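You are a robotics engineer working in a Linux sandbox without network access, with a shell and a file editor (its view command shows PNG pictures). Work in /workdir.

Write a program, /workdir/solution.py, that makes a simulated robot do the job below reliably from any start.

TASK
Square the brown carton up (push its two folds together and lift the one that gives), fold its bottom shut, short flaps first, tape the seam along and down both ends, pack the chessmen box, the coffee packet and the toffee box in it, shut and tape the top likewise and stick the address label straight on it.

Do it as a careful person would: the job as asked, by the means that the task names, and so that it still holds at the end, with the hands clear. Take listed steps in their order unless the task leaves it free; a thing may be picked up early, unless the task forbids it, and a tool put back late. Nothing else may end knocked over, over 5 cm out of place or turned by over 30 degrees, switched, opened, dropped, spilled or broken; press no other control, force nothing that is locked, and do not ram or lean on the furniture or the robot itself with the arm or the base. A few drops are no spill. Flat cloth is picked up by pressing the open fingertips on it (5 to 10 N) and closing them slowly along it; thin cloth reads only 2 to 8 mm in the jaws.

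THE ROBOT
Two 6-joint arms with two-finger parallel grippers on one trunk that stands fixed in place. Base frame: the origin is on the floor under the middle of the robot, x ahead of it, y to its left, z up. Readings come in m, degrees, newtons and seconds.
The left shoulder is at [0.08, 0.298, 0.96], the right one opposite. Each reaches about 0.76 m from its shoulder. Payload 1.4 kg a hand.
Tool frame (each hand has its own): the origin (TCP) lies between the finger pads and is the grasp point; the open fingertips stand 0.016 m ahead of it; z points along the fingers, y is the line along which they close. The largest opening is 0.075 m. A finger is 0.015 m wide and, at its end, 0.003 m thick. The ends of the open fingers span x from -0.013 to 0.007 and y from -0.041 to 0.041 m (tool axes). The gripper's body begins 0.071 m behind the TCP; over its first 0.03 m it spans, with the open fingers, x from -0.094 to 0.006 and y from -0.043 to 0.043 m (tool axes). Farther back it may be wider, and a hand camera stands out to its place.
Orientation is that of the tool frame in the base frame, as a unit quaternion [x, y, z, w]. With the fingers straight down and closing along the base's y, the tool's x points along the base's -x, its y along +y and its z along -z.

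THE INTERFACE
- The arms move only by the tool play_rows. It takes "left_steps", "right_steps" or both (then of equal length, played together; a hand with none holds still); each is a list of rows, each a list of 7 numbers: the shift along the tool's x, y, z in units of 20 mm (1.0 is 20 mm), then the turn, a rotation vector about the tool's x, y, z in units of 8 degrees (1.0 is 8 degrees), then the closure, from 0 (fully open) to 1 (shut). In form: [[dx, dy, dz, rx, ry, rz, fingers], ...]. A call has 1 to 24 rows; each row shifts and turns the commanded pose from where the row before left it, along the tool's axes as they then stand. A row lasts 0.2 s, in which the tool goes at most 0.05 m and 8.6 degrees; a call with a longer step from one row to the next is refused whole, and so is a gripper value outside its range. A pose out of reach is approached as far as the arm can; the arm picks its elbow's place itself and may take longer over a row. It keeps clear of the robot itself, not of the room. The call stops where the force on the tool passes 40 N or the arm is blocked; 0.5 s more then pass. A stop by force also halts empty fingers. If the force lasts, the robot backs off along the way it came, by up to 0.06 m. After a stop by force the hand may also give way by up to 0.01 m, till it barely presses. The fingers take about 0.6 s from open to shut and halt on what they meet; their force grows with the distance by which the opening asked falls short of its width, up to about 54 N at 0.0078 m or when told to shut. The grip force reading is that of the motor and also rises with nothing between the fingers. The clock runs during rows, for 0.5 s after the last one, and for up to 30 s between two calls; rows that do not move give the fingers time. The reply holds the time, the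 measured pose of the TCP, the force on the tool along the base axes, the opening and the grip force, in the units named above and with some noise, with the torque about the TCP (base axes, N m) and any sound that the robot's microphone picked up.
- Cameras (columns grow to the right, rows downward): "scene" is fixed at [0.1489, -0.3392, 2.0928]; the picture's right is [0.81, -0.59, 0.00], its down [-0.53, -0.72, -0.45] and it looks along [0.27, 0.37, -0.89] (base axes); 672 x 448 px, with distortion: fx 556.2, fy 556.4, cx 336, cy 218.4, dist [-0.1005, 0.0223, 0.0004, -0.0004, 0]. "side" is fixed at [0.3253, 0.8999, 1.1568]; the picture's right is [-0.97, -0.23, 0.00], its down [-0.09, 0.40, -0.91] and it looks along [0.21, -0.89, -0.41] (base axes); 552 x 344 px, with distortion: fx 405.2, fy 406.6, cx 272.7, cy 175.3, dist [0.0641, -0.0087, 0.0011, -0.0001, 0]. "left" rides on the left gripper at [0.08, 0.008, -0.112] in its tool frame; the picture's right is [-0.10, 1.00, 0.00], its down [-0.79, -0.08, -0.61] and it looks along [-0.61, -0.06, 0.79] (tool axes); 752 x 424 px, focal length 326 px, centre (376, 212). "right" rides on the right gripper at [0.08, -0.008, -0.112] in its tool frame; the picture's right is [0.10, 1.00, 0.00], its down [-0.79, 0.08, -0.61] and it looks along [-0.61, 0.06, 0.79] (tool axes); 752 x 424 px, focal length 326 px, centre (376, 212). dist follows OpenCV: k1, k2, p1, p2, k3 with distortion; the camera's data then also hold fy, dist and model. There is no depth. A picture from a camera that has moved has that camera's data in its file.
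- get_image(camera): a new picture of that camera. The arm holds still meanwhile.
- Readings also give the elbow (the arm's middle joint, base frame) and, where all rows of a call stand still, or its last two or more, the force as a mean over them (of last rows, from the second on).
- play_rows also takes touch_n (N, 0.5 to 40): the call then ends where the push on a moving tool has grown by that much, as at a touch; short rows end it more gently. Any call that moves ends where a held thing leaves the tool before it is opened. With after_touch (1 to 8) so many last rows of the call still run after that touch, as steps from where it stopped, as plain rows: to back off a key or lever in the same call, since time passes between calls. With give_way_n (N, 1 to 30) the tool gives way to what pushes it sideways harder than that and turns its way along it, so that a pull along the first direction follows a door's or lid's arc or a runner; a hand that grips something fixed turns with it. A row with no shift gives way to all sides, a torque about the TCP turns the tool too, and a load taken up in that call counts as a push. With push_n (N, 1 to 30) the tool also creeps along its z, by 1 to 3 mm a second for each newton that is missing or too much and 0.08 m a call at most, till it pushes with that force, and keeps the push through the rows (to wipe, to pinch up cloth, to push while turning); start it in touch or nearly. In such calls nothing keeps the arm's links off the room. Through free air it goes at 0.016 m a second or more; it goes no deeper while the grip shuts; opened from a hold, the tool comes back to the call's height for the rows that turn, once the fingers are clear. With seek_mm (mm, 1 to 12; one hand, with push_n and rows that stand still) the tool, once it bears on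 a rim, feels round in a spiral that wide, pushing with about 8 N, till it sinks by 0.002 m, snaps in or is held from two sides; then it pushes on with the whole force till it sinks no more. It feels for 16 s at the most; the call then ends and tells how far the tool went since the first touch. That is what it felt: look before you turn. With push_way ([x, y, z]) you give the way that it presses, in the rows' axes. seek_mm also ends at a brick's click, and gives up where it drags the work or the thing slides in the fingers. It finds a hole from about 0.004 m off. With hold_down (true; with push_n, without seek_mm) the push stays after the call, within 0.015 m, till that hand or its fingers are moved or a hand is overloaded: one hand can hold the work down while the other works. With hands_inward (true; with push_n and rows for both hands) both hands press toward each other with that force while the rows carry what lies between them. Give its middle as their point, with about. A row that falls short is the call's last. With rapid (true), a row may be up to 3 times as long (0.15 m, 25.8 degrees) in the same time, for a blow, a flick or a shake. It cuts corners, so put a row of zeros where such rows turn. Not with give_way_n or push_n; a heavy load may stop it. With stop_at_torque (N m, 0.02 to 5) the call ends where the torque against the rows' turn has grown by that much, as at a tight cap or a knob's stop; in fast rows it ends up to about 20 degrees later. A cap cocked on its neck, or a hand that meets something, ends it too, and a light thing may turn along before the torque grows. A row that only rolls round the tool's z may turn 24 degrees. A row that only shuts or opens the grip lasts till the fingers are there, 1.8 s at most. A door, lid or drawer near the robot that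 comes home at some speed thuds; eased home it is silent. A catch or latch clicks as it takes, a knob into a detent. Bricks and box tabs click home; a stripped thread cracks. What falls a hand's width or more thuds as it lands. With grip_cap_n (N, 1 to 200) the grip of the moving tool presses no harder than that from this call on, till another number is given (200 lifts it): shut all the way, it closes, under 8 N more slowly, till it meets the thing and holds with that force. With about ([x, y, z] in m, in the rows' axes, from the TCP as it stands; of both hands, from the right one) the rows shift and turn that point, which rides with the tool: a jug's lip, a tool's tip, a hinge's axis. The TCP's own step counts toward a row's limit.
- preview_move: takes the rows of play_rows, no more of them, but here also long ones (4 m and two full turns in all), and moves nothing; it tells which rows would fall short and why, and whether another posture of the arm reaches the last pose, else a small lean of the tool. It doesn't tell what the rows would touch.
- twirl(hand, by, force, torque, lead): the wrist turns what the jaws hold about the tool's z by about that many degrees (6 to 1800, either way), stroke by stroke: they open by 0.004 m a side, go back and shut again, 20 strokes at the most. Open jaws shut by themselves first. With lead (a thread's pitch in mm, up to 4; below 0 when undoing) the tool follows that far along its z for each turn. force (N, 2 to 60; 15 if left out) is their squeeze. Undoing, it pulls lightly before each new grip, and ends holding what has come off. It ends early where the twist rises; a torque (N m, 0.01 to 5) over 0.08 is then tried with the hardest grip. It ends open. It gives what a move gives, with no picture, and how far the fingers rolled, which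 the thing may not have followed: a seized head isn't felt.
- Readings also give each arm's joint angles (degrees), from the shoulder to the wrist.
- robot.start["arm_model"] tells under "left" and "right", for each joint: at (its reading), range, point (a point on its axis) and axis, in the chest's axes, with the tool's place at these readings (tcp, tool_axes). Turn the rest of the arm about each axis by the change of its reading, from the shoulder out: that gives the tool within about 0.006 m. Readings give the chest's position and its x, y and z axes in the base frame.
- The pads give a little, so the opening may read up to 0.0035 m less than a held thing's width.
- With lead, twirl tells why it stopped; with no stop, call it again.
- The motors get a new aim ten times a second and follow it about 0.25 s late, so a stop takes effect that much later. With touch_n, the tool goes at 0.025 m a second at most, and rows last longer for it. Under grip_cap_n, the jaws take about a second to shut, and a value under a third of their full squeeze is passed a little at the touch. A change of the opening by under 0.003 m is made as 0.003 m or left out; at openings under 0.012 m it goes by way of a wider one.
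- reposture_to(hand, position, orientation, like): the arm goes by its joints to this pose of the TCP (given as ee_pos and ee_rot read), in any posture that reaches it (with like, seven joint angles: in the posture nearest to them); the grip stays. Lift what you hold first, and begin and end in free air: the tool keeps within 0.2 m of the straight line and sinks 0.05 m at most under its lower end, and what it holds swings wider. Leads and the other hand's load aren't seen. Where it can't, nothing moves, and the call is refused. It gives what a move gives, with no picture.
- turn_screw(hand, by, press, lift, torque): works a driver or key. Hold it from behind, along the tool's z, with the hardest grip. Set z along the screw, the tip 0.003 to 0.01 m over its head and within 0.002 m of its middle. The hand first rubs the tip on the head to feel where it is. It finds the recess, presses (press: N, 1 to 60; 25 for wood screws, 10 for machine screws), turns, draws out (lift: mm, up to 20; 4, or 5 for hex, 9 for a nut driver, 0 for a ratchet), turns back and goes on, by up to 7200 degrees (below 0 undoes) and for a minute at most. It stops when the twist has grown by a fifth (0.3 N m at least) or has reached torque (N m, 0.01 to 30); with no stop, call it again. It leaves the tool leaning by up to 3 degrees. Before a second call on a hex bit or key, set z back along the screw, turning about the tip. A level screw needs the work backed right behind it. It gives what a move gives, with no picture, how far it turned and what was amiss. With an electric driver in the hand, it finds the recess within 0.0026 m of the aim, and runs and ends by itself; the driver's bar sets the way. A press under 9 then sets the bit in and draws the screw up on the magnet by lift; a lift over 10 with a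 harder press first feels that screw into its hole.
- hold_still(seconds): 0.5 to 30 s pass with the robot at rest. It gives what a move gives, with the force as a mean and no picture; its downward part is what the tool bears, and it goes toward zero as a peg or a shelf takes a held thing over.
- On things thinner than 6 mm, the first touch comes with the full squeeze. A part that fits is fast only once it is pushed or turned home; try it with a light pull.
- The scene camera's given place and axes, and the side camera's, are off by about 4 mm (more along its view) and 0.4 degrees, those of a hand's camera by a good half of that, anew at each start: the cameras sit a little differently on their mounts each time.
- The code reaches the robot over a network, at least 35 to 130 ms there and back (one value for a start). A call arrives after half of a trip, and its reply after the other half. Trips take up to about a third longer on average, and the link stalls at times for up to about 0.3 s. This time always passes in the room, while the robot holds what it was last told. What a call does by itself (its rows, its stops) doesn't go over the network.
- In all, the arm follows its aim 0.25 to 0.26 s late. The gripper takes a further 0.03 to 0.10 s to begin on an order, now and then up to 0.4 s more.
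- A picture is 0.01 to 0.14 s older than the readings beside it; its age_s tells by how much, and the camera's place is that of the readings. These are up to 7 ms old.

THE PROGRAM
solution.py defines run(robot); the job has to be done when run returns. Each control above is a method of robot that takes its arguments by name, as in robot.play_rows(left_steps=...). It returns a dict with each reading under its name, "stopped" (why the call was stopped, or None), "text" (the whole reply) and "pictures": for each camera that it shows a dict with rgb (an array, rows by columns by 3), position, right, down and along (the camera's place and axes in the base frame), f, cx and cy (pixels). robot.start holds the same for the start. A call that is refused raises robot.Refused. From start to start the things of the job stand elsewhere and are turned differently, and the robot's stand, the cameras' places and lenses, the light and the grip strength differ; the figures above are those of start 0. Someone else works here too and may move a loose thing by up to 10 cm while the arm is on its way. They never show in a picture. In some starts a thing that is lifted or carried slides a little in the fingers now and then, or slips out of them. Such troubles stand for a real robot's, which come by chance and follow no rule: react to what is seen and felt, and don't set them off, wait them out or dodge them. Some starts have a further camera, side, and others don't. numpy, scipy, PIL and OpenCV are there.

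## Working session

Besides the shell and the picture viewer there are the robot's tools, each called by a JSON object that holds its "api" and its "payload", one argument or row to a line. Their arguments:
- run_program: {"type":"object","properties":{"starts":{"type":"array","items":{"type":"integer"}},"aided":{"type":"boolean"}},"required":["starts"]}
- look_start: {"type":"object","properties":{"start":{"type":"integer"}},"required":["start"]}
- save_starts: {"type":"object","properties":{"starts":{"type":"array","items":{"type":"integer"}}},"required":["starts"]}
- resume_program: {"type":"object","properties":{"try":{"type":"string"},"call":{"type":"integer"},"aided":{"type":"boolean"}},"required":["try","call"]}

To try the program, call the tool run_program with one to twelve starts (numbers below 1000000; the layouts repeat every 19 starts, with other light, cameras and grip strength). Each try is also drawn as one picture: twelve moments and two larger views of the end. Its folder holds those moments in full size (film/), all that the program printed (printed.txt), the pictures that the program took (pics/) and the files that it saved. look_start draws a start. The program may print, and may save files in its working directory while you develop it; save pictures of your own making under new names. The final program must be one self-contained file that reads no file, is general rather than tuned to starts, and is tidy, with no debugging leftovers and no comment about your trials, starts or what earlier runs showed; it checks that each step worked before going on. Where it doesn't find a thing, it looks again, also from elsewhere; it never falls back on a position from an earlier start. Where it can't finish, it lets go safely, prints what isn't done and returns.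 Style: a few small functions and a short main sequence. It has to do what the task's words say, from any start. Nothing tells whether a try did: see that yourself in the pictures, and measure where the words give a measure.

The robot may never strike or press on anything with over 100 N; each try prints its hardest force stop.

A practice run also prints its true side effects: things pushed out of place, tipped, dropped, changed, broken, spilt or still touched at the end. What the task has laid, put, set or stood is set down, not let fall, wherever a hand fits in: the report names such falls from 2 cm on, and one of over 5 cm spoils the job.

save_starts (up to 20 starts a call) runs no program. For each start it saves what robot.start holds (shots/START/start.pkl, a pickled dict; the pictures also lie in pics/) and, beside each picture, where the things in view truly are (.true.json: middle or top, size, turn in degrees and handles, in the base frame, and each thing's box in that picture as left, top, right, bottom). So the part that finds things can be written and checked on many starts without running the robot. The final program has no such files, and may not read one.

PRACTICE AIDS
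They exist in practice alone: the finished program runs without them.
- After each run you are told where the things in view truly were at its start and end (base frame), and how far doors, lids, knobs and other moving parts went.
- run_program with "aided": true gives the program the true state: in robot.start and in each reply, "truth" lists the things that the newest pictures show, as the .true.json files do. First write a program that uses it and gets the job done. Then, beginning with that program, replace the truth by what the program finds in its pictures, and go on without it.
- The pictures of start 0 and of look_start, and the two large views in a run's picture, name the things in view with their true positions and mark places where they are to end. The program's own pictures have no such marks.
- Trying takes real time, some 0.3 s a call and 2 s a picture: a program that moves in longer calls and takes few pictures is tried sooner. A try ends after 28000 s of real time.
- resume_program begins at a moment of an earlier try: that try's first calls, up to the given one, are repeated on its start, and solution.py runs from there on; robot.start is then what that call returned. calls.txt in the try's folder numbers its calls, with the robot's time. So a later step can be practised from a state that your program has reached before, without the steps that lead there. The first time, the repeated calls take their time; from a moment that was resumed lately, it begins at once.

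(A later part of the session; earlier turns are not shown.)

```bash
cd /workdir; cat src/27_look.py src/30_hand.py src/35_square.py
```

```text
def viewpoint(target, azimuth, slant, distance, roll=0):
    """The tool's pose from which its camera sees the target beyond the fingertips."""
    return back(pose(target, leaning(azimuth, slant) @ turn(Z, roll)), distance) @ inv(pose((0.08, 0, -0.112), aim((-0.36, 0, 0.93), X)))


REST = {"left": viewpoint((0.44, 0.15, 0.8), -60, 52, 0.46, 15), "right": viewpoint((0.44, 0.15, 0.8), 72, 58, 0.6, -20)}


def rest(b, room, *hands):
    for hand in hands:
        b.closure[hand] = 0
        room.travel(hand, REST[hand], rest=1)


def look(b):
    return [View(b, camera) for camera in b.mount]


def look_around(b, room, hand, target, count):
    """Pictures of a place by one hand, from postures that differ as much as they can."""
    arm, clearance, rng = b.arm[hand], room.gauge(hand, gap=0.075), np.random.default_rng(1)
    postures, views = [], []
    for azimuth, slant, roll, distance in rng.uniform((-180, 5, -180, 0.3), (180, 50, 180, 0.45), (1500, 4)):
        q, margin = arm.solve(viewpoint(target, azimuth, slant, distance, roll))
        if margin > 10 and abs(q[4] - 90) < 60 and clearance(q) > 0.05:
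            postures.append(q)
    visited = [np.mean(postures, axis=0)] if postures else []
    for _ in postures[:count]:
        visited.append(max(postures, key=lambda q: np.linalg.norm((q - visited) / np.std(postures, axis=0).clip(1), axis=1).min()))
        room.travel(hand, arm.chain(visited[-1])[0], keep=0.04, rest=1)
        views.append(View(b, hand))
    return views


def calibrate(b, views, carton):
    """Find the joints' offsets and the cameras' true seats from pictures of the flat carton."""
    cameras = list(b.mount)
    seats = [[0.003] * 3 + [0.25] * 3 if c in HANDS else [0.004, 0.004, 0.008] + [0.4] * 3 for c in cameras]
    spread = np.r_[carton.spread() * np.r_[1, 0.2, 1, 0.2, 1, 0.2, [0.001] * 9], [0.5, 0.6, 0.6, 2.5, 2.5, 2.5] * 2, [0.01, 0.005, 0.003] * 2, np.ravel(seats)]

    def model(x):
        b.arm["left"].offset, b.arm["right"].offset, shifts, *seats = x[15:].reshape(-1, 6)
        b.arm["left"].shift, b.arm["right"].shift = shifts.reshape(2, 3)
        b.mount = dict(zip(cameras, seats))
        boxes = carton.varied(x).boxes()
        return [at(inv(view.eye()), boxes) for view in views]

    x, met = fit(views, [v.score("brown") for v in views], model, spread, (0.05, 0.04, 0.025, 0.015, 0.008, 0.005, 0.003, 0.003))
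    for view in views:
        view.place()
    b.goal = {h: Step(b.tool(h)) for h in HANDS}
    print("calibrated", round(met, 2), *(np.round(a.offset, 1) for a in b.arm.values()), *(np.round(a.shift * 1000) for a in b.arm.values()))  # dbg
    require(met > 0.55, "the flat carton isn't found")
    return carton.varied(x)


def find_table(views):
    places = cells((0, 0.7), (-0.8, 1), TABLE)
    grey = np.ma.masked_invalid(fuse(views, [v.score("grey") for v in views], places))
    near = (grey[4:] - grey[:-4])[:90, 80:290].mean(1).argmax() + 2
    rise = (grey[:, 4:] - grey[:, :-4])[near + 5:].mean(0)
    right, left = places[0, [rise[:95].argmax() + 2, rise[280:].argmin() + 282], 1]
    return Thing(np.eye(4), block((places[near, 0, 0], 1), (right, left), (0.5, TABLE)))


def cloud(views):
    """Points of printed detail that two hand cameras' pictures agree on."""
    marks, points = [], []
    for view in views:
        mask = view.cover([block((0.5, 1), (-0.2, 0.55), (TABLE, 1.02))]) & ~view.hidden
        keys, looks = cv2.SIFT_create(700, contrastThreshold=0.02).detectAndCompute(np.uint8(np.clip(170 * view.rgb.mean(2), 0, 255)), np.uint8(mask))
        if view.camera in HANDS and len(keys) > 1:
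            marks.append((view.pose[:3, 3], np.c_[(cv2.KeyPoint_convert(keys) - view.centre) / view.focal, np.ones(len(keys))] @ view.pose[:3, :3].T, looks))
    for (p, rays_p, looks_p), (q, rays_q, looks_q) in combinations(marks, 2):
        for first, second in cv2.BFMatcher().knnMatch(looks_p, looks_q, 2):
            if first.distance < 0.8 * second.distance:
                u, v = unit(rays_p[first.queryIdx]), unit(rays_q[first.trainIdx])
                s, t = np.linalg.lstsq(np.c_[u, -v], q - p, rcond=None)[0]
                if u @ v < 0.98 and np.linalg.norm(p + s * u - q - t * v) < 0.003:
                    points.append(p + s * u)
    return np.reshape(points, (-1, 3))


def find_leaflet(views):
    points = cloud(views)
    points = points[distances(points, np.array([block((0.5, 1.1), (-0.25, 0.6), (TABLE + 0.05, 1.02))]))[:, 0] < 0]
    require(len(points) > 10, "the leaflet isn't found")
    planes = [(np.abs((points - p) @ turn(Z, yaw) @ turn(Y, 28) @ X) < 0.005, yaw) for p in points[::1 + len(points) // 100] for yaw in range(-25, 26)]
    on, yaw = max(planes, key=lambda plane: plane[0].sum())
    x, y, z = (points[on] @ turn(Z, yaw)).T
    right, left = np.sort(y)[[1, -2]]
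    foot = turn(Z, yaw) @ (np.median(x - (z - TABLE) * np.tan(np.radians(28))), (right + left) / 2, TABLE)
    half = max(0.215, 0.39 - (left - right) / 2)
    return Thing(pose(foot, turn(Z, yaw)), block((0, 0.03), (-half, half), (0, 0.3)) @ turn(Y, -28))


def refine(views, scores, thing, spread):
    """The share of a thing's outline that is met once it is fitted to the pictures, and the fitted thing."""
    def model(x):
        boxes = thing.varied(x).boxes()[:thing.coloured]
        return [view.local(boxes) for view in views]

    x, met = fit(views, scores, model, spread, (0.02, 0.012, 0.006, 0.004))
    return met, thing.varied(x)


def locate(room, name, views, guesses, roam=0.14):
    """Bring a thing's pose up to date if these pictures show it within so far of one of the guesses."""
    others = [thing for other, thing in room.things.items() if other not in (name, "table", "leaflet") and (name, other) != ("label", "feeder")]
    middle = guesses[0].pose[:3, 3]
    scores = [v.score(guesses[0].colour, [box for t in others if v.local(t.pose[:3, 3])[2] < v.local(middle)[2] or {t.colour, guesses[0].colour} == {"brown", "wood"} for box in t.boxes()]) for v in views]
    low, high = room.things["table"].parts[0, [0, 7], :2]
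    area = np.c_[np.maximum(middle[:2] - roam, low + 0.04), np.minimum(middle[:2] + roam, high - 0.04)]
    taken = [box for thing in (*others, room.things["leaflet"]) for box in thing.solid()]
    found = [refine(views, scores, guess, guess.spread()) for guess in guesses]
    for guess in guesses * 2:
        if max(met for met, _ in found) < 0.65:
            guess = search(views, scores, guess, area, range(-90, 90, 9) if name in GOODS else range(-54, 55, 6), np.array(taken))
            found.append(refine(views, scores, guess, guess.spread()))
            taken.append(guess.pose[:3, 3] + (CUBE - 0.5) * (0.03, 0.03, 0.3) * (len(guesses) == 1) + 1e-4 * CUBE)
    met, thing = max(found, key=lambda f: f[0])
    report(room, name, thing, met, len(found))  # dbg
    if met > 0.33:
        room.things[name] = thing
    return met > 0.33


def find(b, room, name, *guesses):
    """Look for a thing where it was or may be now; failing that, look for it from elsewhere with the free hands."""
    guesses, views = list(guesses) or [room.things[name]], look(b)
    if not locate(room, name, views, guesses):
        for hand in HANDS:
            if b.closure[hand] < 1 and not b.goal[hand].wrench.any():
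                views += look_around(b, room, hand, guesses[0].pose[:3, 3], 2)
                rest(b, room, hand)
        require(locate(room, name, views + look(b), guesses, roam=1), f"the {name} isn't found")
    return room.things[name]


def survey(b, room):
    """Calibrate the arms and find everything on the table."""
    room.things = {"unseen": Thing(np.eye(4), [block((0.1, 1), (-0.7, 0.9), (0.5, 0.82)), block((0.57, 1), (-0.2, 0.55), (0.5, 1.02))])}
    rest(b, room, *sorted(HANDS, key=lambda h: -b.tool(h)[2, 3]))
    views = look(b)
    carton = search(views, [v.score("brown") for v in views], MODELS["carton"], ((0.15, 0.75), (-0.4, 0.6)), range(-60, 61, 6))
    for hand in HANDS:
        views += look_around(b, room, hand, carton.pose[:3, 3], 7) + [View(b, "scene")]
        rest(b, room, hand)
    carton = calibrate(b, views, carton)
    room.things = dict(carton=carton, table=find_table(views), leaflet=find_leaflet(views))
    for name in ("gun", "label", *GOODS):
        guess = MODELS[name].moved(pose(carton.pose[:3, 3] * (1, 1, 0)) @ MODELS[name].pose)
        if not locate(room, name, views, [guess], roam=1):
            find(b, room, name, guess)
        if name == "label":
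            room.things["feeder"] = Thing(room.things[name].pose, FEEDER)


def grid(xs, ys, yaws):
    """Poses on the floor's plan; x and y are in centimetres."""
    turns = [turn(Z, yaw) for yaw in yaws]
    return [pose((x / 100, y / 100, 0), R) for x, y, R in product(xs, ys, turns)]


def effort(A, B):
    """A handicap for going from one pose to another."""
    return 3 * np.linalg.norm((A - B)[:2, 3]) + 0.25 * np.linalg.norm((A - B)[:3, :3])


def set_on(thing, T, lift=0.0):
    """The thing in this pose, but at the height where it rests on the table."""
    return thing.moved(up(T, TABLE + lift - thing.moved(T).boxes()[..., 2].min()))


def footprint(T, *spans):
    """A place on the table, as rectangles around a pose."""
    return Thing(up(T, TABLE - T[2, 3]), [block(x, y, (0, 0.15)) for x, y in spans])


def confirm(b, room, name, views=None):
    """Make sure, with the hand close by, that a thing is still where it was."""
    before = room.things[name]
    require(locate(room, name, views or look(b), [before]), f"the {name} is out of sight")
    require(effort(before.pose, room.things[name].pose) < 0.1, f"the {name} has moved")
    return room.things[name]


def clamp(b, hand, width, force=200):
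    b.grip(hand, 1, 6, grip_cap_n=force)
    require(0.85 * width - 0.002 < b.opening(hand) < width + 0.006, f"the {hand} hand has no proper grip")


def let_go(b, room, hand, gap):
    room.held.pop(hand, None)
    b.load[hand] = (0, Z)
    b.grip(hand, max(0, 1 - gap / 0.075), 3)


def pick(b, room, hand, name, grip):
    """Take the gun or a good from above and lift it a little."""
    weight, force = (2, 16) if name in GOODS else (3, 200)
    b.closure[hand] = 0 if name in GOODS else 0.3
    room.travel(hand, up(room.things[name].pose @ grip, 0.055), keep=0.02, rest=1)
    thing = confirm(b, room, name)
    b.move(**{hand: [up(thing.pose @ grip, 0.05), thing.pose @ grip]}, speed=0.07)
    clamp(b, hand, thing.size[1], force)
    check(b, room, "gripped")
    room.held[hand], b.load[hand] = (name, grip), (weight, at(inv(grip), thing.parts.mean((0, 1))))
    b.move(**{hand: up(thing.pose @ grip, 0.025)}, speed=0.08)


def put(b, room, hand, T):
    name, grip = room.held[hand]
    thing = set_on(room.things[name], T)
    room.travel(hand, up(thing.pose @ grip, 0.025), keep=0.015, speed=0.15)
    b.move(**{hand: thing.pose @ grip}, speed=0.05)
    check(b, room, "put")
    room.things[name] = thing
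    let_go(b, room, hand, thing.size[1] + 0.03)
    b.move(**{hand: up(thing.pose @ grip, 0.055)}, speed=0.1)


def from_above(grip, *poses):
    return [up(T @ grip, z) for T in poses for z in (0.055, 0)]


def pressers(hand, points):
    """Options for pressing on these points with the edge of the shut fingers."""
    side = 1 if hand == "left" else -1
    for azimuth, tilt, facing in product(range(-30, 121, 15), (25, 40, 52, 62), (1, -1)):
        R = turn(Z, -side * azimuth) @ turn(Y, -tilt) @ turn(Z, 90 * facing) @ DOWN
        way = [tip(p, R, (0, -0.003 * facing, TIP)) for p in points]
        yield {hand: way + [back(way[0], 0.03), back(way[-1], 0.03)]}, tilt / 150 + abs(azimuth - 75) / 300, way


def drag(b, room, name, goal, spots, force):
    """Slide a thing toward the goal by fingertips on these spots of it, pressed down with this force."""
    thing, ways = room.things[name], {}
    poses = [blend(thing.pose, goal, s) for s in np.linspace(0, 1, 5)]
    for hand, spot in spots.items():
        ways[hand] = require(room.choose(pressers(hand, [at(T, spot) for T in poses]), ("fingers", name), gap=0), f"the {name} is out of reach")
        b.closure[hand] = 1
        room.travel(hand, back(ways[hand][0], 0.03), keep=0.02, rest=1)
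    confirm(b, room, name)
    room.things[name] = thing.moved(goal)
    b.move(**{h: [w[0], Step(w[0], -force * Z)] + [Step(B, force * (0.5 * unit((B - A)[:3, 3] + 1e-4 * Z) - Z)) for A, B in zip(w, w[1:])]
              for h, w in ways.items()}, speed=0.06)
    check(b, room, "dragged")
    b.move(**{h: [w[-1], back(w[-1], 0.03)] for h, w in ways.items()}, speed=0.08, rest=1)
    find(b, room, name, *(thing.moved(T) for T in poses[::-1]))
    rest(b, room, *spots)


def left_fold(flat):
    """The frame on the table at the middle of the lying carton's left fold, with y to the left."""
    return flat.wall(0) @ pose((-LONG / 2, -CARD, 0), aim(Y, -Z))


def at_folds(flat, angle, shift=0.0, force=0.0, away=0.0, height=0.0):
    """The left and the right fingertip on the folds when the carton has opened to this angle."""
    F, a, y = left_fold(flat), np.radians(angle), -shift * ramp(angle, flat.angle + 18, 100)
    across = np.array([0, LONG + WIDE * np.cos(a), -WIDE * np.sin(a)])
    left = tip((0, y + 0.002 + away, 0.01 * ramp(angle, 8, 30) + height), turn(X, -30) @ DOWN, (0, -0.003, TIP))
    right = tip((0, y - away, height - 0.003) - across, turn(X, 30) @ DOWN, (0, -0.0375, TIP))
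    push = force * F[:3, :3] @ unit(across)
    return Step(F @ left, -push - 3 * Z * (force > 0 and angle < 6)), Step(F @ right, push, (0, -0.0375, TIP))


def on_top(tube, angle, force=0.0, roll=1.0):
    """The right fingertip on the lying tube's upper wall, which it shears to this angle."""
    a, R = np.radians(angle), leaning(45 * ramp(roll, 0.2, 1), 32 + 18 * roll, 12 - 17 * ramp(roll, 0, 0.5))
    T = tip((0, 0.065 - LONG - WIDE * np.cos(a), WIDE * np.sin(a) + 2 * CARD), R, (0.007, 0.0375, TIP))
    return Step(left_fold(tube) @ T, -force * Z, (0, 0.0375, TIP))


def squared(flat, shift):
    return Carton(left_fold(flat) @ pose((0, -shift - LONG / 2, WIDE / 2 + CARD), LYING))


def squaring_place(room, skip=()):
    """Where the flat carton should lie, how far it goes to the right while it opens, and the space that all this takes."""
    flat, options = room.things["carton"], []
    goals = [flat.pose] + [T @ pose(flat.pose[2, 3] * Z, LYING) for T in grid(range(36, 51, 2), range(2, 35, 2), range(-10, 31, 8))]
    for shift in (0.03, 0.08, 0.12, 0.16, 0.2):
        tube = squared(flat, shift)
        left, right = zip(at_folds(flat, flat.angle, away=0.012), at_folds(flat, 100, shift))
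        ways = dict(left=[s.T for s in left], right=[s.T for s in (*right, *(on_top(tube, a, 0, ramp(a, 102, 135)) for a in (100, 112, 124, 135)))] + scoop(tube))
        for T in goals:
            D = T @ inv(flat.pose)
            options.append(({h: D @ w for h, w in ways.items()}, 0.3 * effort(T, flat.pose) + 0.45 * (T is not flat.pose) + 1.5 * abs(shift - 0.08), (T, shift)))

    def space(T, shift):
        fingers = at(T, [block((-0.24, 0.24), (0, 0.02), (-0.03, 0.03))])
        return Thing(np.eye(4), [flat.moved(blend(flat.pose, T, s)).solid() for s in (0.25, 0.5, 0.75, 1)] + [squared(flat.moved(T), shift).solid(), fingers])

    least = min(0.005, room.spare(flat, ("carton", *skip), 0.07) - 0.004)
    T, shift = require(room.choose(options, ("carton", "fingers", *skip), 0.075, lambda option: room.spare(space(*option), ("carton", *skip), 0.07) > least),
                       "there is no room to square the carton")
    return T, shift, space(T, shift)


def open_up(b, room, shift):
    """Push the flat carton's folds together and lift the right one, which gives."""
    b.closure.update(left=1, right=0)
    flat = room.things["carton"]
    for hand, step in zip(HANDS, at_folds(flat, flat.angle, away=0.012, height=0.025)):
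        room.travel(hand, step.T, rest=1)
    flat = confirm(b, room, "carton")
    b.pair([at_folds(flat, flat.angle, 0, *how) for how in ((0, 0.012, 0.02), (0, 0.012, 0.001), (0, 0, 0.001), (8, 0, 0))], speed=0.04)
    check(b, room, "pushed")
    room.things["carton"] = squared(flat, shift)
    for stage in (((6, 8), (7, 17)), ((12, 12), (16, 9), (20, 8), (30, 6), (40, 4), (50, 4)), [(a, 4) for a in range(60, 101, 10)]):
        b.pair([at_folds(flat, max(angle, flat.angle), shift, force if angle > flat.angle else 4) for angle, force in stage], speed=0.07)
        check(b, room, stage[-1])


def overbend(b, room):
    """Shear the open tube well past square and hold it there, so that it springs back to square."""
    tube, left = room.things["carton"], b.goal["left"].T
    b.move(left=pose(-0.002 * tube.pose[:3, 0]) @ left, right=on_top(tube, 100, roll=0), speed=0.06)
    b.move(right=on_top(tube, 102, 8, 0))
    check(b, room, "on top")
    b.move(left=[back(left, 0.03), pose(-0.03 * tube.pose[:3, 0]) @ back(left, 0.07)])
    rest(b, room, "left")
    b.move(right=[on_top(tube, a, 8, (a - 102) / 33) for a in range(105, 136, 5)], speed=0.08)
    check(b, room, "over")
    b.wait(20)
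    room.things["carton"] = tube
    b.move(right=[on_top(tube, a, 3) for a in range(135, 89, -5)] + [up(on_top(tube, 90).T, 0.04)], speed=0.08)


def square(b, room):
    for _ in range(4):
        T, shift, _ = squaring_place(room)
        if T is room.things["carton"].pose:
            open_up(b, room, shift)
            overbend(b, room)
            rest(b, room, "right")
            return require(abs(find(b, room, "carton").angle - 90) < 12, "the carton doesn't stay square")
        drag(b, room, "carton", T, dict(left=(-0.13, 0.006, 0), right=(0.13, 0.006, 0)), 5)
    raise Trouble("the flat carton doesn't slide into place")
```

```bash
cd /workdir; cat src/40_handle.py src/45_fold.py src/50_tape.py
```

```text
HOLD = on_flap(-0.03, 0.055, -52, -1)
TILT = 24


def low_way(carton, goal, lift):
    """Poses of the carton on a way to the goal that just clears the table."""
    return [set_on(carton, blend(carton.pose, goal, s), lift).pose for s in np.linspace(0, 1, 9)]


def hold(b, room):
    """The right hand takes the standing carton by its right long flap."""
    b.closure["right"] = 0.4
    room.travel("right", back(room.things["carton"].flap(0) @ HOLD, 0.06), keep=0.02, rest=1)
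    grip = confirm(b, room, "carton").flap(0) @ HOLD
    b.move(right=[back(grip, 0.05), grip], speed=0.08)
    clamp(b, "right", CARD)
    check(b, room, "held")


def release(b, room):
    let_go(b, room, "right", 0.035)
    b.move(right=back(b.goal["right"].T, 0.06), rest=1)
    return find(b, room, "carton")


def bring(b, room, place):
    """Slide the standing carton to a place by its flap."""
    for _ in range(3):
        goal = set_on(room.things["carton"], room.places[place].pose)
        if effort(goal.pose, room.things["carton"].pose) > 0.065:
            hold(b, room)
            room.things["carton"] = goal
            b.move(right=pose(0.007 * unit((goal.flap(0) @ HOLD - b.goal["right"].T)[:3, 3] * (1, 1, 0))) @ goal.flap(0) @ HOLD, speed=0.08)
            release(b, room)


def scoop(lying):
    """The right hand's poses before and on the upper flap of the lying carton."""
    T = lying.flap(2, 0) @ pose(0.065 * Z) @ spun(X, TILT) @ pose(-0.065 * Z) @ HOLD
    return [back(T, 0.06), T]


def stand(b, room):
    """Lift the lying carton by its upper flap and stand it on its far end."""
    b.closure["right"] = 0.35
    room.travel("right", scoop(room.things["carton"])[0], keep=0.015, rest=1)
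    carton = confirm(b, room, "carton")
    edge = carton.flap(0, under=True) @ pose((0, -CARD, FLAP * (carton.under[0] < 45)))
    tipped = [edge @ spun(X, t) @ inv(edge) @ carton.pose for t in np.linspace(0, TILT, 4)]
    grip, goal = inv(carton.pose) @ carton.flap(2, 0) @ HOLD, set_on(carton, room.places["work"].pose @ spun(Z, 180))
    b.move(right=scoop(carton), speed=0.06)
    b.grip("right", 0.8, 2)
    b.move(right=[tip(at(T @ grip, TIP * Z), b.goal["right"].T[:3, :3]) for T in tipped], speed=0.08)
    clamp(b, "right", CARD)
    room.things["carton"] = goal.renamed(room.places["work"].pose[:3, :3])
    b.move(right=[T @ grip for T in low_way(carton.moved(tipped[-1]), goal.pose, 0.02)], speed=0.1, spin=25)
    b.move(right=goal.pose @ grip, speed=0.04)
    check(b, room, "stood")
    release(b, room)


def at_ends(T, force=0.0, away=0.0):
    """The left and the right fingertip on the end walls of a carton in this pose."""
    axle, end = np.array([0, 0.035, -0.008]), (LONG / 2 + CARD + 0.002 + away) * X
    pivot = aim(Z, T[:3, 0]) @ turn(X, 40 * T[2, 2] - 15) @ leaning(0, 51) @ turn(Z, -35 * T[2, 2])
    return Step(T @ tip(axle + end, leaning(-90, 70, -26)), -force * T[:3, 0]), Step(tip(at(T, axle - end), pivot), force * T[:3, 0])


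def lay(b, room):
    """Take the standing carton between both hands and roll it onto its side: the left one drives, the right one is the pivot."""
    b.closure.update(left=1, right=1)
    for hand, step in zip(HANDS, at_ends(room.things["carton"].pose, away=0.025)):
        room.travel(hand, step.T, keep=0.02, rest=1)
    carton = confirm(b, room, "carton")
    goal = set_on(carton, room.places["lying"].pose @ spun(X, 90))
    b.pair([at_ends(carton.pose, away=0.02), at_ends(carton.pose), at_ends(carton.pose, 10)], speed=0.04)
    check(b, room, "squeezed")
    room.things["carton"] = goal.renamed(LYING)
    b.pair([at_ends(T, 10) for T in low_way(carton, goal.pose, 0.03)], speed=0.1, spin=30)
    check(b, room, "turned")
    b.pair([at_ends(goal.pose, 10), at_ends(goal.pose), at_ends(goal.pose, away=0.025)], speed=0.04)
    rest(b, room, "left")
    find(b, room, "carton")


def pusher(carton, side, fold, along, R, finger=0.0, out=0.058):
    """A fingertip that pushes on the outside of a flap; R is in the carton's axes."""
    flap = carton.flap(side, fold)
    T = tip(at(flap, (along, -CARD - 0.003, out)), carton.pose[:3, :3] @ R, (0.002, finger, TIP - 0.002))
    return Step(T, (6, 4)[side % 2] * ramp(fold, -1, 10) * flap[:3, 1])


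def on_far_flap(carton, fold):
    R = leaning(0, np.interp(fold, (0, 90, 160), (0, 15, 25)), np.interp(fold, (30, 90), (-28, -8)))
    return pusher(carton, 1, fold, np.interp(fold, (50, 90), (-0.04, -0.005)), R)


def on_left_flap(carton, fold):
    return pusher(carton, 2, fold, 0.075, leaning(-90, np.interp(fold, (-20, 20), (40, 50))))


def astride(carton, fold):
    """The right hand, open around its long flap, with the inner finger on the near short flap."""
    return pusher(carton, 3, fold, 0.065, HOLD[:3, :3], out=0.05)


def holder(carton, along, aside=0.0):
    """The right hand's pose with a fingertip on each shut flap."""
    return carton.pose @ tip((along, aside, TOP), leaning(52, 57), (0.007, 0, TIP))


def fold_far(b, room):
    """The left hand starts the far short flap in its jaws and then creases it so far in that it stays level."""
    c = room.things["carton"]
    upright, aside = c.flap(0, 0) @ HOLD, c.flap(0, -12) @ HOLD
    if c.over[1] < 15:
        way = [c.flap(1, a) @ on_flap(-0.005, 0.053, 38, 1) for a in range(0, 51, 10)]
        b.closure["left"] = 0.3
        room.travel("left", back(way[0], 0.05), keep=0.02)
        b.move(left=way[0], speed=0.08)
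        clamp(b, "left", CARD)
        b.move(left=way, right=[blend(upright, aside, s) for s in np.linspace(0, 1, 6)], spin=25)
        c.over[1] = 25
        b.move(left=way[3], right=upright)
        b.grip("left", 0.6, 2)
        b.move(left=back(way[3], 0.05), speed=0.1)
    b.closure["left"] = 1
    folds = np.linspace(0, 160 if c.under[0] < 45 else 150, 17)
    way = [on_far_flap(c, a) for a in folds]
    room.travel("left", way[0].T, keep=0.02)
    c.over[1] = 88
    b.move(left=way, right=[blend(upright, aside, ramp(a, 80, 120)) for a in folds], speed=0.07)
    check(b, room, "flap 1")
    b.wait(10)
    b.move(left=[way[-3].T, way[-6].T, back(way[-7].T, 0.1)], right=[aside, upright], speed=0.1)


def fold_near(b, room):
    """The left hand creases the near short flap; the right one holds it down until the left long flap lies over it."""
    c = room.things["carton"]
    way = [pusher(c, 3, a, -0.025, leaning(-90, np.interp(a, (30, 90), (45, 27)), np.interp(a, (30, 90), (0, -20)))) for a in range(-20, 101, 10)]
    room.travel("left", up(way[0].T, 0.03), keep=0.02)
    c.over[3] = 55
    b.move(left=way, speed=0.07)
    check(b, room, "flap 3")
    b.move(left=back(way[-3].T, 0.1))
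    way = [on_left_flap(c, a) for a in range(-20, 91, 10)]
    room.travel("left", way[0].T, keep=0.02)
    b.closure["right"] = 0.63
    b.move(right=c.flap(0, 0) @ pose(0.012 * Y) @ HOLD, speed=0.03)
    b.move(right=[up(astride(c, 20).T, 0.01), astride(c, 20).T, astride(c, 40).T] + [astride(c, a) for a in range(60, 101, 10)], speed=0.08)
    check(b, room, "astride")
    down, inward, c.over[2:] = astride(c, 100), c.pose[:3, 1], (50, 80)
    b.move(left=way, right=[Step(down.T, down.wrench[:3] - 0.7 * (s.wrench[:3] @ inward) * inward) for s in way], speed=0.07)
    check(b, room, "flap 2")
    b.move(left=[s.T for s in way[:4:-1]], speed=0.1)


def fold_long(b, room):
    """The left hand presses its long flap down, the right one folds the other and then holds both."""
    c = room.things["carton"]
    way = [pusher(c, 2, a, -0.085, leaning(-95, 55)).T for a in range(30, 91, 15)]
    b.closure["left"] = 1
    room.travel("left", way[0], keep=0.01)
    c.over[1:] = 90
    b.move(left=way + [Step(way[-1], -15 * Z)], speed=0.1)
    check(b, room, "again")
    if c.over[0] < 15:
        way = [c.flap(0, a) @ on_flap(-0.055, 0.053, -58, -1) for a in range(0, 51, 10)]
        b.move(right=[c.flap(0, 0) @ pose(0.012 * Y * (b.closure["right"] < 1)) @ HOLD, way[0]], speed=0.08)
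        clamp(b, "right", CARD)
        b.move(right=way, spin=25)
        c.over[0] = 26
        b.move(right=way[3])
        b.grip("right", 0.6, 2)
        b.move(right=pose(0.04 * c.flap(0, 30)[:3, 2]) @ way[3])
    way = [pusher(c, 0, a, np.interp(a, (40, 90), (0.06, 0.07)), leaning(np.interp(a, (20, 90), (25, 52)), 57), finger=-0.039) for a in range(0, 91, 15)]
    b.closure["right"] = 0
    room.travel("right", up(way[0].T, 0.03), keep=0.008)
    c.over[0] = 90
    b.move(right=way + [Step(holder(c, 0.04), -18 * Z)], speed=0.07)
    b.move(left=back(b.goal["left"].T, 0.08))
    check(b, room, "shut")


def fold(b, room):
    """Fold the standing carton's upper end shut, short flaps first. The right hand stays on it."""
    if room.things["carton"].over.max() < 15:
        bring(b, room, "work")
    if room.things["carton"].over[0] < 15:
        hold(b, room)
    if room.things["carton"].over[2] < 30:
        fold_far(b, room)
        fold_near(b, room)
    fold_long(b, room)


END = LONG / 2 + CARD + RADIUS
TAPING = gun_grip(10)


def roller(carton, grip, x, z, slope, force=(0, 0, 0)):
    """The gun's roller on the line of the seam, at a height over the shut flaps."""
    return Step(carton.pose @ gun_at((x, 0, z + TOP), X, slope) @ grip, carton.pose[:3, :3] @ force, at(inv(grip), ROLLER))


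def sidestep(carton):
    """The right hand's way off the seam."""
    return [up(holder(carton, along, aside), z) for along, aside, z in ((0.04, 0, 0.008), (0.03, -0.05, 0.015), (-0.05, -0.125, 0.03))]


def move_gun(b, room, places, then=lambda T: [], fits=None):
    """The left hand lays the gun on one of these places, from where it can go on to the poses then(place)."""
    gun = room.things["gun"]
    grips = [gun_grip(lean, -1) for lean in (35, 25, 45, 15, 5, -3)]
    options = [({"left": from_above(grip, T, gun.pose) + then(T)}, 0.2 * effort(T, gun.pose) + 0.05 * k, (grip, T)) for T in places for k, grip in enumerate(grips)]
    grip, T = require(room.choose(options, ("gun", "fingers"), 0.055, fits and (lambda option: fits(gun.moved(option[1])))), "the tape gun can't be moved")
    pick(b, room, "left", "gun", grip)
    put(b, room, "left", T)
    find(b, room, "gun")


def park_gun(b, room):
    """Lay the gun out of the carton's way and so that the left hand can take it for taping."""
    def clear(gun):
        return room.besides(**room.places).spare(gun, ("gun",), 0.09) / 0.08

    gun = room.things["gun"]
    if not room.choose([({"left": from_above(TAPING, gun.pose)}, 0, gun)], ("gun", "fingers"), 0.055, clear):
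        places = [T @ MODELS["gun"].pose for T in grid(range(20, 45, 3), range(48, 79, 3), range(-70, 1, 10))]
        move_gun(b, room, places, partial(from_above, TAPING), clear)


def tape(b, room):
    """The left hand draws the gun up the near end, along the seam and down the far end; the right hand holds the carton."""
    pick(b, room, "left", "gun", TAPING)
    room.travel("left", roller(room.things["carton"], TAPING, -END - 0.025, -0.02, 84).T, keep=0.02, rest=1)
    c, b.heard = confirm(b, room, "carton"), ""

    def draw(*way, **pace):
        b.move(left=[roller(c, TAPING, *point) for point in way], **{"speed": 0.03, **pace})
        rolled(b, c, TAPING)  # dbg
        return at(inv(c.pose) @ b.tool("left") @ inv(TAPING), ROLLER) - TOP * Z

    def draw_until(x, slope, force=0):
        """Lead the roller along the top against the tape's pull until it is really there."""
        lead = 0
        for _ in range(6):
            lag = x - draw((x + lead, RADIUS, slope, (0.5, 0, -force)))[0]
            if lag < 0.005:
                return x + lead
            lead += lag
        raise Trouble("the tape gun is stuck")

    draw((-END - 0.02, -0.046, 84), (-END, -0.046, 84), (-END, -0.046, 84, 6 * X), rest=3)
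    draw((-END, -0.008, 84, 5.5 * X))
    draw((-END, -0.002, 84, 2 * X), (0.005 - END, RADIUS + 0.003, 80, X))
    require(draw((draw_until(-0.097, 75), RADIUS, 75, -12 * Z))[2] > -0.01, "the roller is off the carton")
    b.move(right=sidestep(c), speed=0.1)
    draw((-0.02, RADIUS, 62, (0.5, 0, -12)), (0.09, RADIUS, 50, (0.5, 0, -12)), speed=0.04)
    require("rip" in b.heard, "no tape comes off the roll")
    b.move(right=[up(holder(c, -0.02), 0.03), holder(c, -0.02), Step(holder(c, -0.02), -18 * Z)], speed=0.1)
    draw((0.108, RADIUS, 48, -6 * Z), (0.115, RADIUS, 47), (END + 0.012, RADIUS, 45), (END + 0.012, -0.025, 40))
    draw((END, -0.025, 40), (END, -0.025, 40, -6 * X), (END, -0.052, 40, -6 * X))
    draw((END, -0.052, 55, -6 * X))
    draw((END + 0.005, -0.052, 55), (END + 0.04, -0.04, 55))
    require("snap" in b.heard, "the tape isn't cut")
    b.move(right=[b.goal["right"].T, up(b.goal["right"].T, 0.04)])
    rest(b, room, "right")
    put(b, room, "left", room.things["gun"].pose)
```

```bash
cd /workdir; cat src/55_goods.py src/60_label.py src/70_places.py src/80_main.py src/90_debug.py; cat tools/mk.sh tools/res.sh
```

```text
def brick_grip(good, azimuth, lean, along=0.0, tilt=0):
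    """The tool's pose in a good's frame, with the jaws across its width."""
    return spun(Z, azimuth) @ pose((along, 0, good.size[2] / 2 - 0.006 - 0.00015 * max(lean, 0)), turn(X, tilt) @ leaning(0, lean))


def grips_on(room, name):
    """The hands and grips, with handicaps, that can take a good where it lies."""
    good = room.things[name]
    grips = [(hand, brick_grip(good, azimuth, lean, -end * (good.size[0] / 2 - 0.025), tilt), 0.4 * end + lean / 400 + abs(tilt) / 30)
             for hand, azimuth, lean, end, tilt in product(HANDS, (0, 180), range(0, 51, 10), (0, 1), (0, -10, 10))]
    grips = [g for g in grips if room.body.arm[g[0]].solve(good.pose @ g[1])[1] > 3]
    return [(hand, grip, cost) for hand, grip, cost in grips if room.choose([({hand: from_above(grip, good.pose)}, 0, True)], (name,), 0.075)]


def packing_grip(room, name, good):
    """Which way round the left hand can take a good with upright fingers, or None."""
    return room.choose([({"left": from_above(brick_grip(good, a, -10, 0.008), good.pose)}, 0, a) for a in (0, 180)], (name,), 0.075, least=0.3)


def shift(b, room, name, places, wanted):
    """Put a good on one of these places where it is as wanted."""
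    good = room.things[name]
    places = sorted((up(T, good.pose[2, 3]) for T in places), key=partial(effort, good.pose))
    places = islice((T for T in places if room.spare(good.moved(T), (name,), 0.015) > 0.03 and wanted(good.moved(T))), 60)
    grips = sorted(grips_on(room, name), key=lambda g: g[2])[:24]
    options = [({hand: from_above(grip, T, good.pose)}, cost + 0.2 * effort(T, good.pose), (hand, grip, T))
               for place in places for T in (place, place @ spun(Z, 180)) for hand, grip, cost in grips]
    hand, grip, T = require(room.choose(options, (name,), 0.075), f"there is no place for the {name}")
    pick(b, room, hand, name, grip)
    put(b, room, hand, T)
    find(b, room, name)
    rest(b, room, hand)


def fetch(b, room, name):
    """Draw a good that no hand can grip nearer, with a fingertip on its top."""
    good, options = room.things[name], []
    for T in (T @ good.pose for T in grid(range(-24, 0, 2), range(-16, 17, 2), [0])):
        for hand, along in product(HANDS, (0, -0.025, 0.025)):
            spot = (along, 0, good.size[2] / 2)
            far = np.linalg.norm((at(good.pose, spot) - b.arm[hand].base)[:2])
            options.append((effort(T, good.pose) + 5 * max(far, 0.68) + 2 * abs(along), hand, spot, T))
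    least = min(0.005, room.spare(good, (name,)) - 0.003)
    for _, hand, spot, T in sorted(options, key=lambda option: option[0]):
        if (room.spare(good.moved(T), (name,)) > 0.025 and all(room.spare(good.moved(blend(good.pose, T, s)), (name,)) > least for s in (0.25, 0.5, 0.75))
                and len(grips_on(room.besides(**{name: good.moved(T)}), name)) > 4
                and room.choose(pressers(hand, [at(good.pose, spot), at(T, spot)]), ("fingers", name), 0)):
            return drag(b, room, name, T, {hand: spot}, 5)
    raise Trouble(f"the {name} is out of reach")


def lowered(carton, good, across, floor):
    """The left hand's pose with a good inside the open carton."""
    R = turn(X, 200 * across) @ turn(Y, -20 * ramp(floor, 0.09, 0.2))
    return carton.pose @ pose((-0.02, across, floor + good.size[2] / 2 + 0.08 * abs(across) - RIM[1]), R) @ brick_grip(good, 0, -10, 0.008)


def stow(b, room, name):
    """Set a good down in the open carton: two side by side, the third on top of them."""
    good = room.things[name]
    across, floor = (0.034, -0.034, 0)[len(room.packed)], max(room.packed) if len(room.packed) == 2 else 0
    pick(b, room, "left", name, brick_grip(good, packing_grip(room, name, good), -10, 0.008))
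    room.travel("left", lowered(room.things["carton"], good, 0, 0.21), keep=0.02, speed=0.15, rest=1)
    inside = partial(lowered, confirm(b, room, "carton"), good)
    b.move(left=[inside(0, 0.2), inside(0, 0.14), inside(0, 0.075), inside(across, 0.055)], speed=0.08)
    b.move(left=inside(across, floor), speed=0.05)
    check(b, room, "down")
    let_go(b, room, "left", good.size[1] + 0.007)
    room.packed.append(room.things.pop(name).size[2])
    b.move(left=[inside(across, floor + 0.03), inside(0, floor + 0.05), inside(0, 0.18)], speed=0.08)


def gather(b, room):
    """Slide the open carton aside and draw the goods within reach."""
    bring(b, room, "packing")
    rest(b, room, "right")
    for name in sorted((name for name in GOODS if name in room.things), key=lambda name: room.things[name].pose[0, 3]):
        for _ in range(3):
            if len(grips_on(room, name)) < 2:
                fetch(b, room, name)


def pack(b, room, name):
    def handy(good):
        return packing_grip(room, name, good) is not None

    while name in room.things:
        gather(b, room)
        if not handy(room.things[name]):
            shift(b, room, name, grid(range(26, 55, 2), range(-6, 31, 2), range(0, 180, 20)), lambda good: handy(good) and handy(good.moved(pose((0.01, -0.01, 0)) @ good.pose)))
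        require(handy(room.things[name]), f"the {name} doesn't lie where it was put")
        stow(b, room, name)


STUCK = pose((0, 0.028, TOP))


def pinch(T, azimuth, pitch, depth=0.015, gap=0.0):
    """The left hand with its lower finger under the free left corner of a label in the pose T."""
    corner = (0.011 * ramp(-azimuth, 55, 110) - 0.057, 0.038, 0)
    return T @ tip(corner, turn(Z, azimuth) @ turn(Y, pitch) @ aim(X, -Y), (-0.002, gap / 2, TIP - depth))


def wiper(T, azimuth, x, y=-0.012, z=0.0):
    return T @ STUCK @ tip((x, y, z), leaning(azimuth, 50), (0.007, 0, TIP))


def label_angles(room, least):
    """The left hand's azimuth and pitch on the label and the right hand's azimuth on the carton, or None."""
    T, label = room.things["carton"].pose, room.things["label"].pose
    left = [({"left": [pinch(label, azimuth, pitch, depth, 0.024) for depth in (0.015, -0.02)] + [up(pinch(T @ STUCK, azimuth + error, 27), z) for z in (0.11, 0.04) for error in (-6, 6)]},
             abs(pitch - 42) / 100 + abs(azimuth + 85) / 100, (azimuth, pitch)) for azimuth, pitch in product(range(-115, -69, 5), (35, 42, 50))]
    right = [({"right": [wiper(T, azimuth, *p) for p in ((0.02, -0.08, 0.03), (0.025,), (-0.04, 0.012))]}, -azimuth / 400, (azimuth,)) for azimuth in range(30, 91, 10)]
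    left, right = (room.choose(options, ("label", "feeder", *skip), 0.03, least=least) for options, skip in ((left, ()), (right, ["fingers"])))
    return left and right and left + right


def take_label(b, room, azimuth, pitch):
    b.closure["left"] = 0.6
    room.travel("right", pose((0.36, -0.46, 0.98), leaning(30, 20)))
    room.travel("left", pinch(room.things["label"].pose, azimuth, pitch, -0.02, 0.024), keep=0.015, rest=2)
    hand = partial(pinch, confirm(b, room, "label").pose, azimuth, pitch)
    b.move(left=[hand(-0.015, 0.024), hand(0.015, 0.022)], speed=0.03)
    b.closure["left"] = 1
    b.move(left=hand(0.015, 0.012), rest=1)
    check(b, room, "pinched")
    b.move(left=up(hand(0.015, 0.012), 0.05), speed=0.06)
    room.held["left"] = ("label", pinch(np.eye(4), azimuth, 0))
    b.move(left=up(hand(-0.02, 0.012), 0.09), speed=0.08)


def landing(b, room):
    """See how the label hangs; returns the left hand's way that rolls it down about its lowest corner, straight on the carton."""
    H, views = b.tool("left"), look(b)
    fingers = at(room.held["left"][1], TIP * Z)
    guesses = [MODELS["label"].moved(H @ inv(room.held["left"][1]) @ pose(fingers, turn((1, 2, 0), droop)) @ pose(-fingers)) for droop in (5, 15, 25)]
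    met, label = max((refine(views, [v.score("white") for v in views], guess, np.repeat([0.008, 10], 3)) for guess in guesses), key=lambda found: found[0])
    report(room, "label", label, met, 0)  # dbg
    print("   hangs", np.round(Rot.from_matrix((room.held["left"][1] @ inv(H) @ label.pose)[:3, :3]).as_rotvec(degrees=True)), (at(inv(label.pose) @ H, TIP * Z) - fingers).round(3))  # dbg
    require(met > 0.33, "the label isn't in the fingers")
    low, tilt = min(label.boxes()[0], key=lambda p: p[2]), pose(R=Rot.align_vectors([Z], [label.pose[:3, 2]])[0].as_matrix())
    rolls = [pose(low) @ blend(np.eye(4), tilt, s) @ pose(-low) for s in np.linspace(0, 1, 6)]
    across = confirm(b, room, "carton", views).pose @ STUCK @ inv(rolls[-1] @ label.pose)
    return [across @ tip(at(roll @ H, TIP * Z), H[:3, :3]) for roll in rolls[:-1]]


def stick_label(b, room, azimuth, wiping):
    """Lay the label down, hold it with the right fingertips while the left hand lets go, and wipe it flat."""
    room.travel("left", up(pinch(room.things["carton"].pose @ STUCK, azimuth, 27), 0.11), keep=0.05)
    b.closure["right"] = 0.6
    room.travel("right", viewpoint(at(room.things["carton"].pose @ STUCK, 0.04 * Z), 70, 55, 0.36), rest=2)
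    way = landing(b, room)
    hand = partial(wiper, room.things["carton"].pose, wiping)
    room.travel("right", hand(0.02, -0.08, 0.03))
    b.move(left=[up(way[0], 0.015), *way], speed=0.03)
    check(b, room, "laid")
    b.move(right=[hand(0.025, z=0.02), hand(0.025), Step(hand(0.025), -8 * Z)], speed=0.06, rest=2)
    let_go(b, room, "left", 0.019)
    room.things["label"] = room.things["label"].moved(room.things["carton"].pose @ STUCK)
    b.move(left=up(back(way[-1], 0.04), -0.01), speed=0.02)
    check(b, room, "out")
    rest(b, room, "left")
    b.move(right=[Step(hand(-0.04, 0.012), -8 * Z), hand(-0.04, 0.012), hand(-0.04, 0, 0.03)], speed=0.04)
    rest(b, room, "right")
    check(b, room, "wiped")
    find(b, room, "label")


def address(b, room):
    """Stick the label on; first slide the carton to where the hands have room for that."""
    def good(carton):
        return room.spare(carton, ("carton",), 0.05) > 0.015 and label_angles(room.besides(carton=carton), 0.7)

    for _ in range(3):
        if not label_angles(room, 0.25):
            carton = room.things["carton"]
            goals = sorted((pose(carton.pose[:3, 3]) @ T for T in grid(range(-2, 9, 2), range(0, 17, 2), range(10, 51, 10))), key=partial(effort, carton.pose))
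            goal = require(next(filter(good, map(carton.moved, goals)), None), "there is no room to stick the label on")
            drag(b, room, "carton", goal.pose, dict(left=(0.06, 0.045, TOP), right=(-0.06, -0.045, TOP)), 10)
    azimuth, pitch, wiping = require(label_angles(room, 0.15), "the carton doesn't slide")
    print("label", azimuth, pitch, wiping)  # dbg
    take_label(b, room, azimuth, pitch)
    stick_label(b, room, azimuth, wiping)


def reserve(room, name, ideal, spans, poses, skip, yaws=(0,), overhang=0.05):
    """Choose a place near the ideal one where this footprint has room and the hands reach these poses(place)."""
    ways = poses(np.eye(4))
    places = [pose(ideal[:3, 3]) @ T @ pose(R=ideal[:3, :3]) for T in grid(range(-5, 11), range(-7, 14), yaws)]
    options = [({h: T @ w for h, w in ways.items()}, 1.5 * effort(T, ideal), footprint(T, *spans)) for T in places]
    room.places[name] = require(room.choose(options, skip, 0.075, lambda place: room.spare(place, skip, overhang) > 0.01), f"there is no {name} place")
    print("place", name, room.places[name].pose[:2, 3], round(heading(room.places[name].pose)), room.ease)  # dbg
    return room.places[name].pose


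def working_poses(T):
    ways = dict(left=[], right=[at_ends(set_on(Carton(T), T).pose, away=0.025)[1].T])
    for c in (set_on(Carton(T), T), set_on(Carton(T, under=SHUT), T)):
        ways["left"] += [on_far_flap(c, 0).T, on_left_flap(c, -20).T, roller(c, TAPING, -END - 0.025, -0.02, 84).T, roller(c, TAPING, -0.1, RADIUS, 72).T, roller(c, TAPING, END + 0.04, -0.04, 55).T,
                         roller(c, TAPING, END + 0.012, RADIUS, 45).T]
        ways["right"] += [astride(c, 100).T, holder(c, -0.02), *sidestep(c)]
    return ways


def lying_poses(T):
    lying = set_on(Carton(T), T @ spun(X, 90))
    left, right = at_ends(lying.pose, away=0.025)
    return dict(left=[left.T], right=[right.T, *scoop(lying.renamed(turn(Z, -90) @ LYING))])


def packing_poses(T):
    c = set_on(Carton(T, under=SHUT), T)
    return dict(left=[lowered(c, GOODS["chessmen box"], *p) for p in ((0, 0.21), (0, 0.14), (0.034, 0), (-0.034, 0))], right=[c.flap(0) @ HOLD])


def plan_places(b, room):
    """Decide where the carton is squared, shut, laid on its side and packed."""
    loose = ("carton", "gun", *(name for name in GOODS if grips_on(room, name)))
    work = reserve(room, "work", pose((0.4, 0.13, 0), turn(Z, 48)), [((-0.12, 0.12), (-0.085, 0.085)), ((-0.175, 0.175), (-0.03, 0.03))], working_poses, loose, (0, -4))
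    reserve(room, "lying", pose(work[:3, 3] + (0.04, -0.02, -TABLE), turn(Z, 103)), [((-0.14, 0.14), (-0.07, 0.13))], lying_poses, loose, (-6, 0, 6, 12), 0.1)
    reserve(room, "packing", pose((-0.02, 0.13, -TABLE)) @ work, [((-0.12, 0.12), (-0.085, 0.085))], packing_poses, loose, overhang=0.07)
    T, shift, room.places["flat"] = squaring_place(room, loose)
    print("flat", T[:2, 3], round(heading(T) + 90), shift, T is room.things["carton"].pose, room.ease)  # dbg
    room.home = room.things["gun"].pose


def make_room(b, room):
    """Clear the carton's places, and move goods from where it would later stand in the way of the hands."""
    def aside(good, margin=0.025):
        later = room.besides(**{"carton": set_on(Carton(np.eye(4), under=SHUT), room.places["packing"].pose), name: good})
        return min(between(good, place.solid()) for place in room.places.values()) > margin and len(grips_on(later, name)) > 1

    park_gun(b, room)
    for name in GOODS:
        if name in room.things and grips_on(room, name) and not aside(room.things[name], 0.005):
            shift(b, room, name, grid(range(24, 65, 4), range(-44, 77, 4), range(0, 180, 30)), aside)


def review(b, room):
    """With the hands drawn back, see where everything is now."""
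    rest(b, room, *HANDS)
    views = look(b)
    for name in [name for name in room.things if name in MODELS]:
        if not locate(room, name, views, [room.things[name]]) and name == "carton":
            find(b, room, name)


def recover(b, room):
    """Set down what the hands hold, and draw them back."""
    for hand in HANDS:
        if hand in room.held and b.opening(hand) > 0.01:
            put(b, room, hand, room.things[room.held[hand][0]].pose)
        let_go(b, room, hand, max(b.opening(hand), 0.025))


def seal(b, room):
    fold(b, room)
    tape(b, room)


def put_gun_back(b, room):
    move_gun(b, room, [room.home])


STEPS = [("find the things", survey), ("plan the work", plan_places), ("make room", make_room), ("square the carton", square), ("stand it up", stand),
         ("shut and tape the bottom", seal), ("lay the carton on its side", lay), ("stand it on its bottom", stand),
         *((f"pack the {name}", partial(pack, name=name)) for name in GOODS),
         ("shut and tape the top", seal), ("stick the label on", address), ("put the tape gun back", put_gun_back)]


def work(b, room, first=0, last=99):
    for k, (text, step) in list(enumerate(STEPS))[first:last + 1]:
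        mark(b, room, k, text)
        if k > 2:
            review(b, room)
        step(b, room)
    rest(b, room, *HANDS)


def run(robot):
    b = Body(robot)
    work(b, Room(b))


import pickle
import time
import traceback

np.set_printoptions(precision=4, suppress=True, linewidth=200)


def true_carton(T, last=None):
    """pose (z toward the true bottom), angle, folds of (true top, true bottom)."""
    sides = ("front", "right", "back", "left")
    angle = next((T[f"brown carton {s} wall"]["now"] for s in ("left", "right") if f"brown carton {s} wall" in T), 90)
    folds = [[T.get(f"brown carton {s} {e} flap", {}).get("now", last[2][k][i] if last else 0) for i, s in enumerate(sides)] for k, e in enumerate(("top", "bottom"))]
    M = Carton(np.eye(4), angle, *folds).boxes().mean(1)
    names = [n for s in sides for n in ("brown carton" if s == "front" else f"brown carton {s} wall", f"brown carton {s} top flap", f"brown carton {s} bottom flap")]
    A, B = np.array([(m, T[n]["centre"]) for m, n in zip(M, names) if n in T]).transpose(1, 0, 2)
    R = Rot.align_vectors(B - B.mean(0), A - A.mean(0))[0].as_matrix()
    return pose(B.mean(0) - R @ A.mean(0), R), angle, folds


def truly(b, name, like=None):
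    T = {t["name"]: t for t in getattr(b.robot, "truth", None) or []}
    if name == "carton" and sum("carton" in n for n in T) > 3:
        b.last = P, a, f = true_carton(T, getattr(b, "last", None))
        return Carton(P, a, *f).renamed(like.pose[:3, :3] if like else turn(Z, 50))
    t = T.get(dict(gun="red tape gun", label="address label").get(name, name))
    if t:
        thing = MODELS[name].moved(pose(t["centre"], turn(Z, t["yaw"] + 90 * (name == "label"))) @ pose((-0.093, -0.017, 0) if name == "gun" else (0, 0, 0)))
        thing.tilt = t.get("tilt")
        return thing


def report(room, name, thing, met, tries):
    b = room.body
    t = truly(b, name, thing)
    e = ""
    if t:
        e = f"err={((thing.pose - t.pose)[:3, 3] * 1000).round().astype(int)} {(heading(thing.pose) - heading(t.pose) + 90) % 180 - 90:.1f}" + (f" a{thing.angle - t.angle:.0f}" if name == "carton" else f" tilt {t.tilt}" * bool(t.tilt))
    if met < 0.45 or name == "carton" or tries == 0 or (t and (np.linalg.norm((thing.pose - t.pose)[:3, 3]) > 0.008 or abs((heading(thing.pose) - heading(t.pose) + 90) % 180 - 90) > 4)):
      print(f"  see #{getattr(b.robot, 'n', 0)} {name[:6]} met={met:.2f}/{tries}", thing if name == "carton" else f"{thing.pose[:3, 3].round(3)} yaw={heading(thing.pose):.0f}", e)


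def check(b, room, tag):
    if hasattr(b, "dry"):
        return b.dry(tag)
    for c in globals().get("CAMS", ()):
        b.picture(c)
    lag = lambda h: np.round((at(b.tool(h), TIP * Z) - at(b.goal[h].T, TIP * Z)) * 1000).astype(int)
    print(f" {tag} #{b.robot.n}", tag not in ("gripped", "put") and truly(b, "carton", room.things.get("carton")) or "", *[f"| {h[0]} {lag(h)} {apart(b.tool(h), b.goal[h].T)[1]:.0f}d F={b.force(h).round().astype(int)} o={b.opening(h) * 1000:.1f}" for h in HANDS if apart(b.goal[h].T, REST[h])[0] > 0.02 and (h in room.held or not room.held)], b.now.get("heard", "")[:30])


def rolled(b, c, grip):
    if not hasattr(b, "dry"):
        P = at(inv(c.pose) @ b.tool("left") @ inv(grip), ROLLER) - TOP * Z
        print(f"  roller #{b.robot.n}", (P * 1000).round().astype(int), (b.force("left") @ c.pose[:3, :3]).round().astype(int), f"o={b.opening('left') * 1000:.1f}", b.now.get("heard", "")[:40])
        for k in globals().get("CAMS", ()):
            b.picture(k)


class Logged:
    """Counts and records the calls."""

    def __init__(self, robot, first=0):
        self.robot, self.start, self.Refused, self.n, self.log, self.truth = robot, robot.start, robot.Refused, first, [], None

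    def __getattr__(self, name):
        def call(**k):
            r = getattr(self.robot, name)(**k)
            self.n += 1
            self.truth = (self.truth or []) * (name == "get_image") + (r.get("truth") or [])
            self.log.append(dict(n=self.n, name=name, args={a: v for a, v in k.items() if "steps" not in a}, **{a: v for a, v in r.items() if a not in ("pictures", "text")}))
            return r
        return call


def plain(v):
    if isinstance(v, (Thing, Carton, Step, Arm)):
        return ("object", type(v).__name__, plain(vars(v)))
    return {k: plain(x) for k, x in v.items()} if isinstance(v, dict) else v


def revive(v):
    if isinstance(v, tuple) and len(v) == 3 and isinstance(v[0], str) and v[0] == "object":
        o = object.__new__(globals()[v[1]])
        vars(o).update(revive(v[2]))
        return o
    return {k: revive(x) for k, x in v.items()} if isinstance(v, dict) else v


def mark(b, room, k, text):
    print(f"== {k} {text} #{getattr(b.robot, 'n', 0)} t={b.now['time']:.0f} cpu={time.process_time():.0f}")
    if not hasattr(b, "dry"):
        pickle.dump(plain(dict(k=k, n=b.robot.n, body={a: v for a, v in vars(b).items() if a not in ("robot", "now")}, room={a: v for a, v in vars(room).items() if a != "body"})), open(f"state{k}.pkl", "wb"))


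final_run = run


def run(robot):
    state = revive(pickle.loads(STATE)) if "STATE" in globals() else None
    robot = Logged(robot, state["n"] if state else 0)
    if state:
        b = object.__new__(Body)
        vars(b).update(state["body"], robot=robot, now=robot.start)
    else:
        b = Body(robot)
    room = Room(b)
    vars(room).update(state["room"] if state else {})
    try:
        if "test" in globals():
            test(b, room)
        else:
            work(b, room, state["k"] if state else 0, globals().get("LAST", 99))
    except Exception:
        print("".join(l[:150] + "\n" for l in traceback.format_exc().split("\n") if "~~" not in l and "^^" not in l))
    pickle.dump(robot.log, open("log.pkl", "wb"))
    print(" " * 3000)
#!/bin/bash
cd /workdir; cat src/*.py "$@" > solution.py; python3 -m py_compile solution.py
#!/bin/bash
# res.sh TRYDIR K [LAST] [extra files]: solution that resumes at step K
cd /workdir; python3 - "$1" "$2" "${3:-99}" <<'P'
import sys,pickle
raw=open(f'runs/{sys.argv[1]}/state{sys.argv[2]}.pkl','rb').read(); print('call',pickle.loads(raw)['n'])
open('/tmp/state.py','w').write(f'\nSTATE={raw!r}\nLAST={sys.argv[3]}\n')
P
tools/mk.sh /tmp/state.py "${@:4}"
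```

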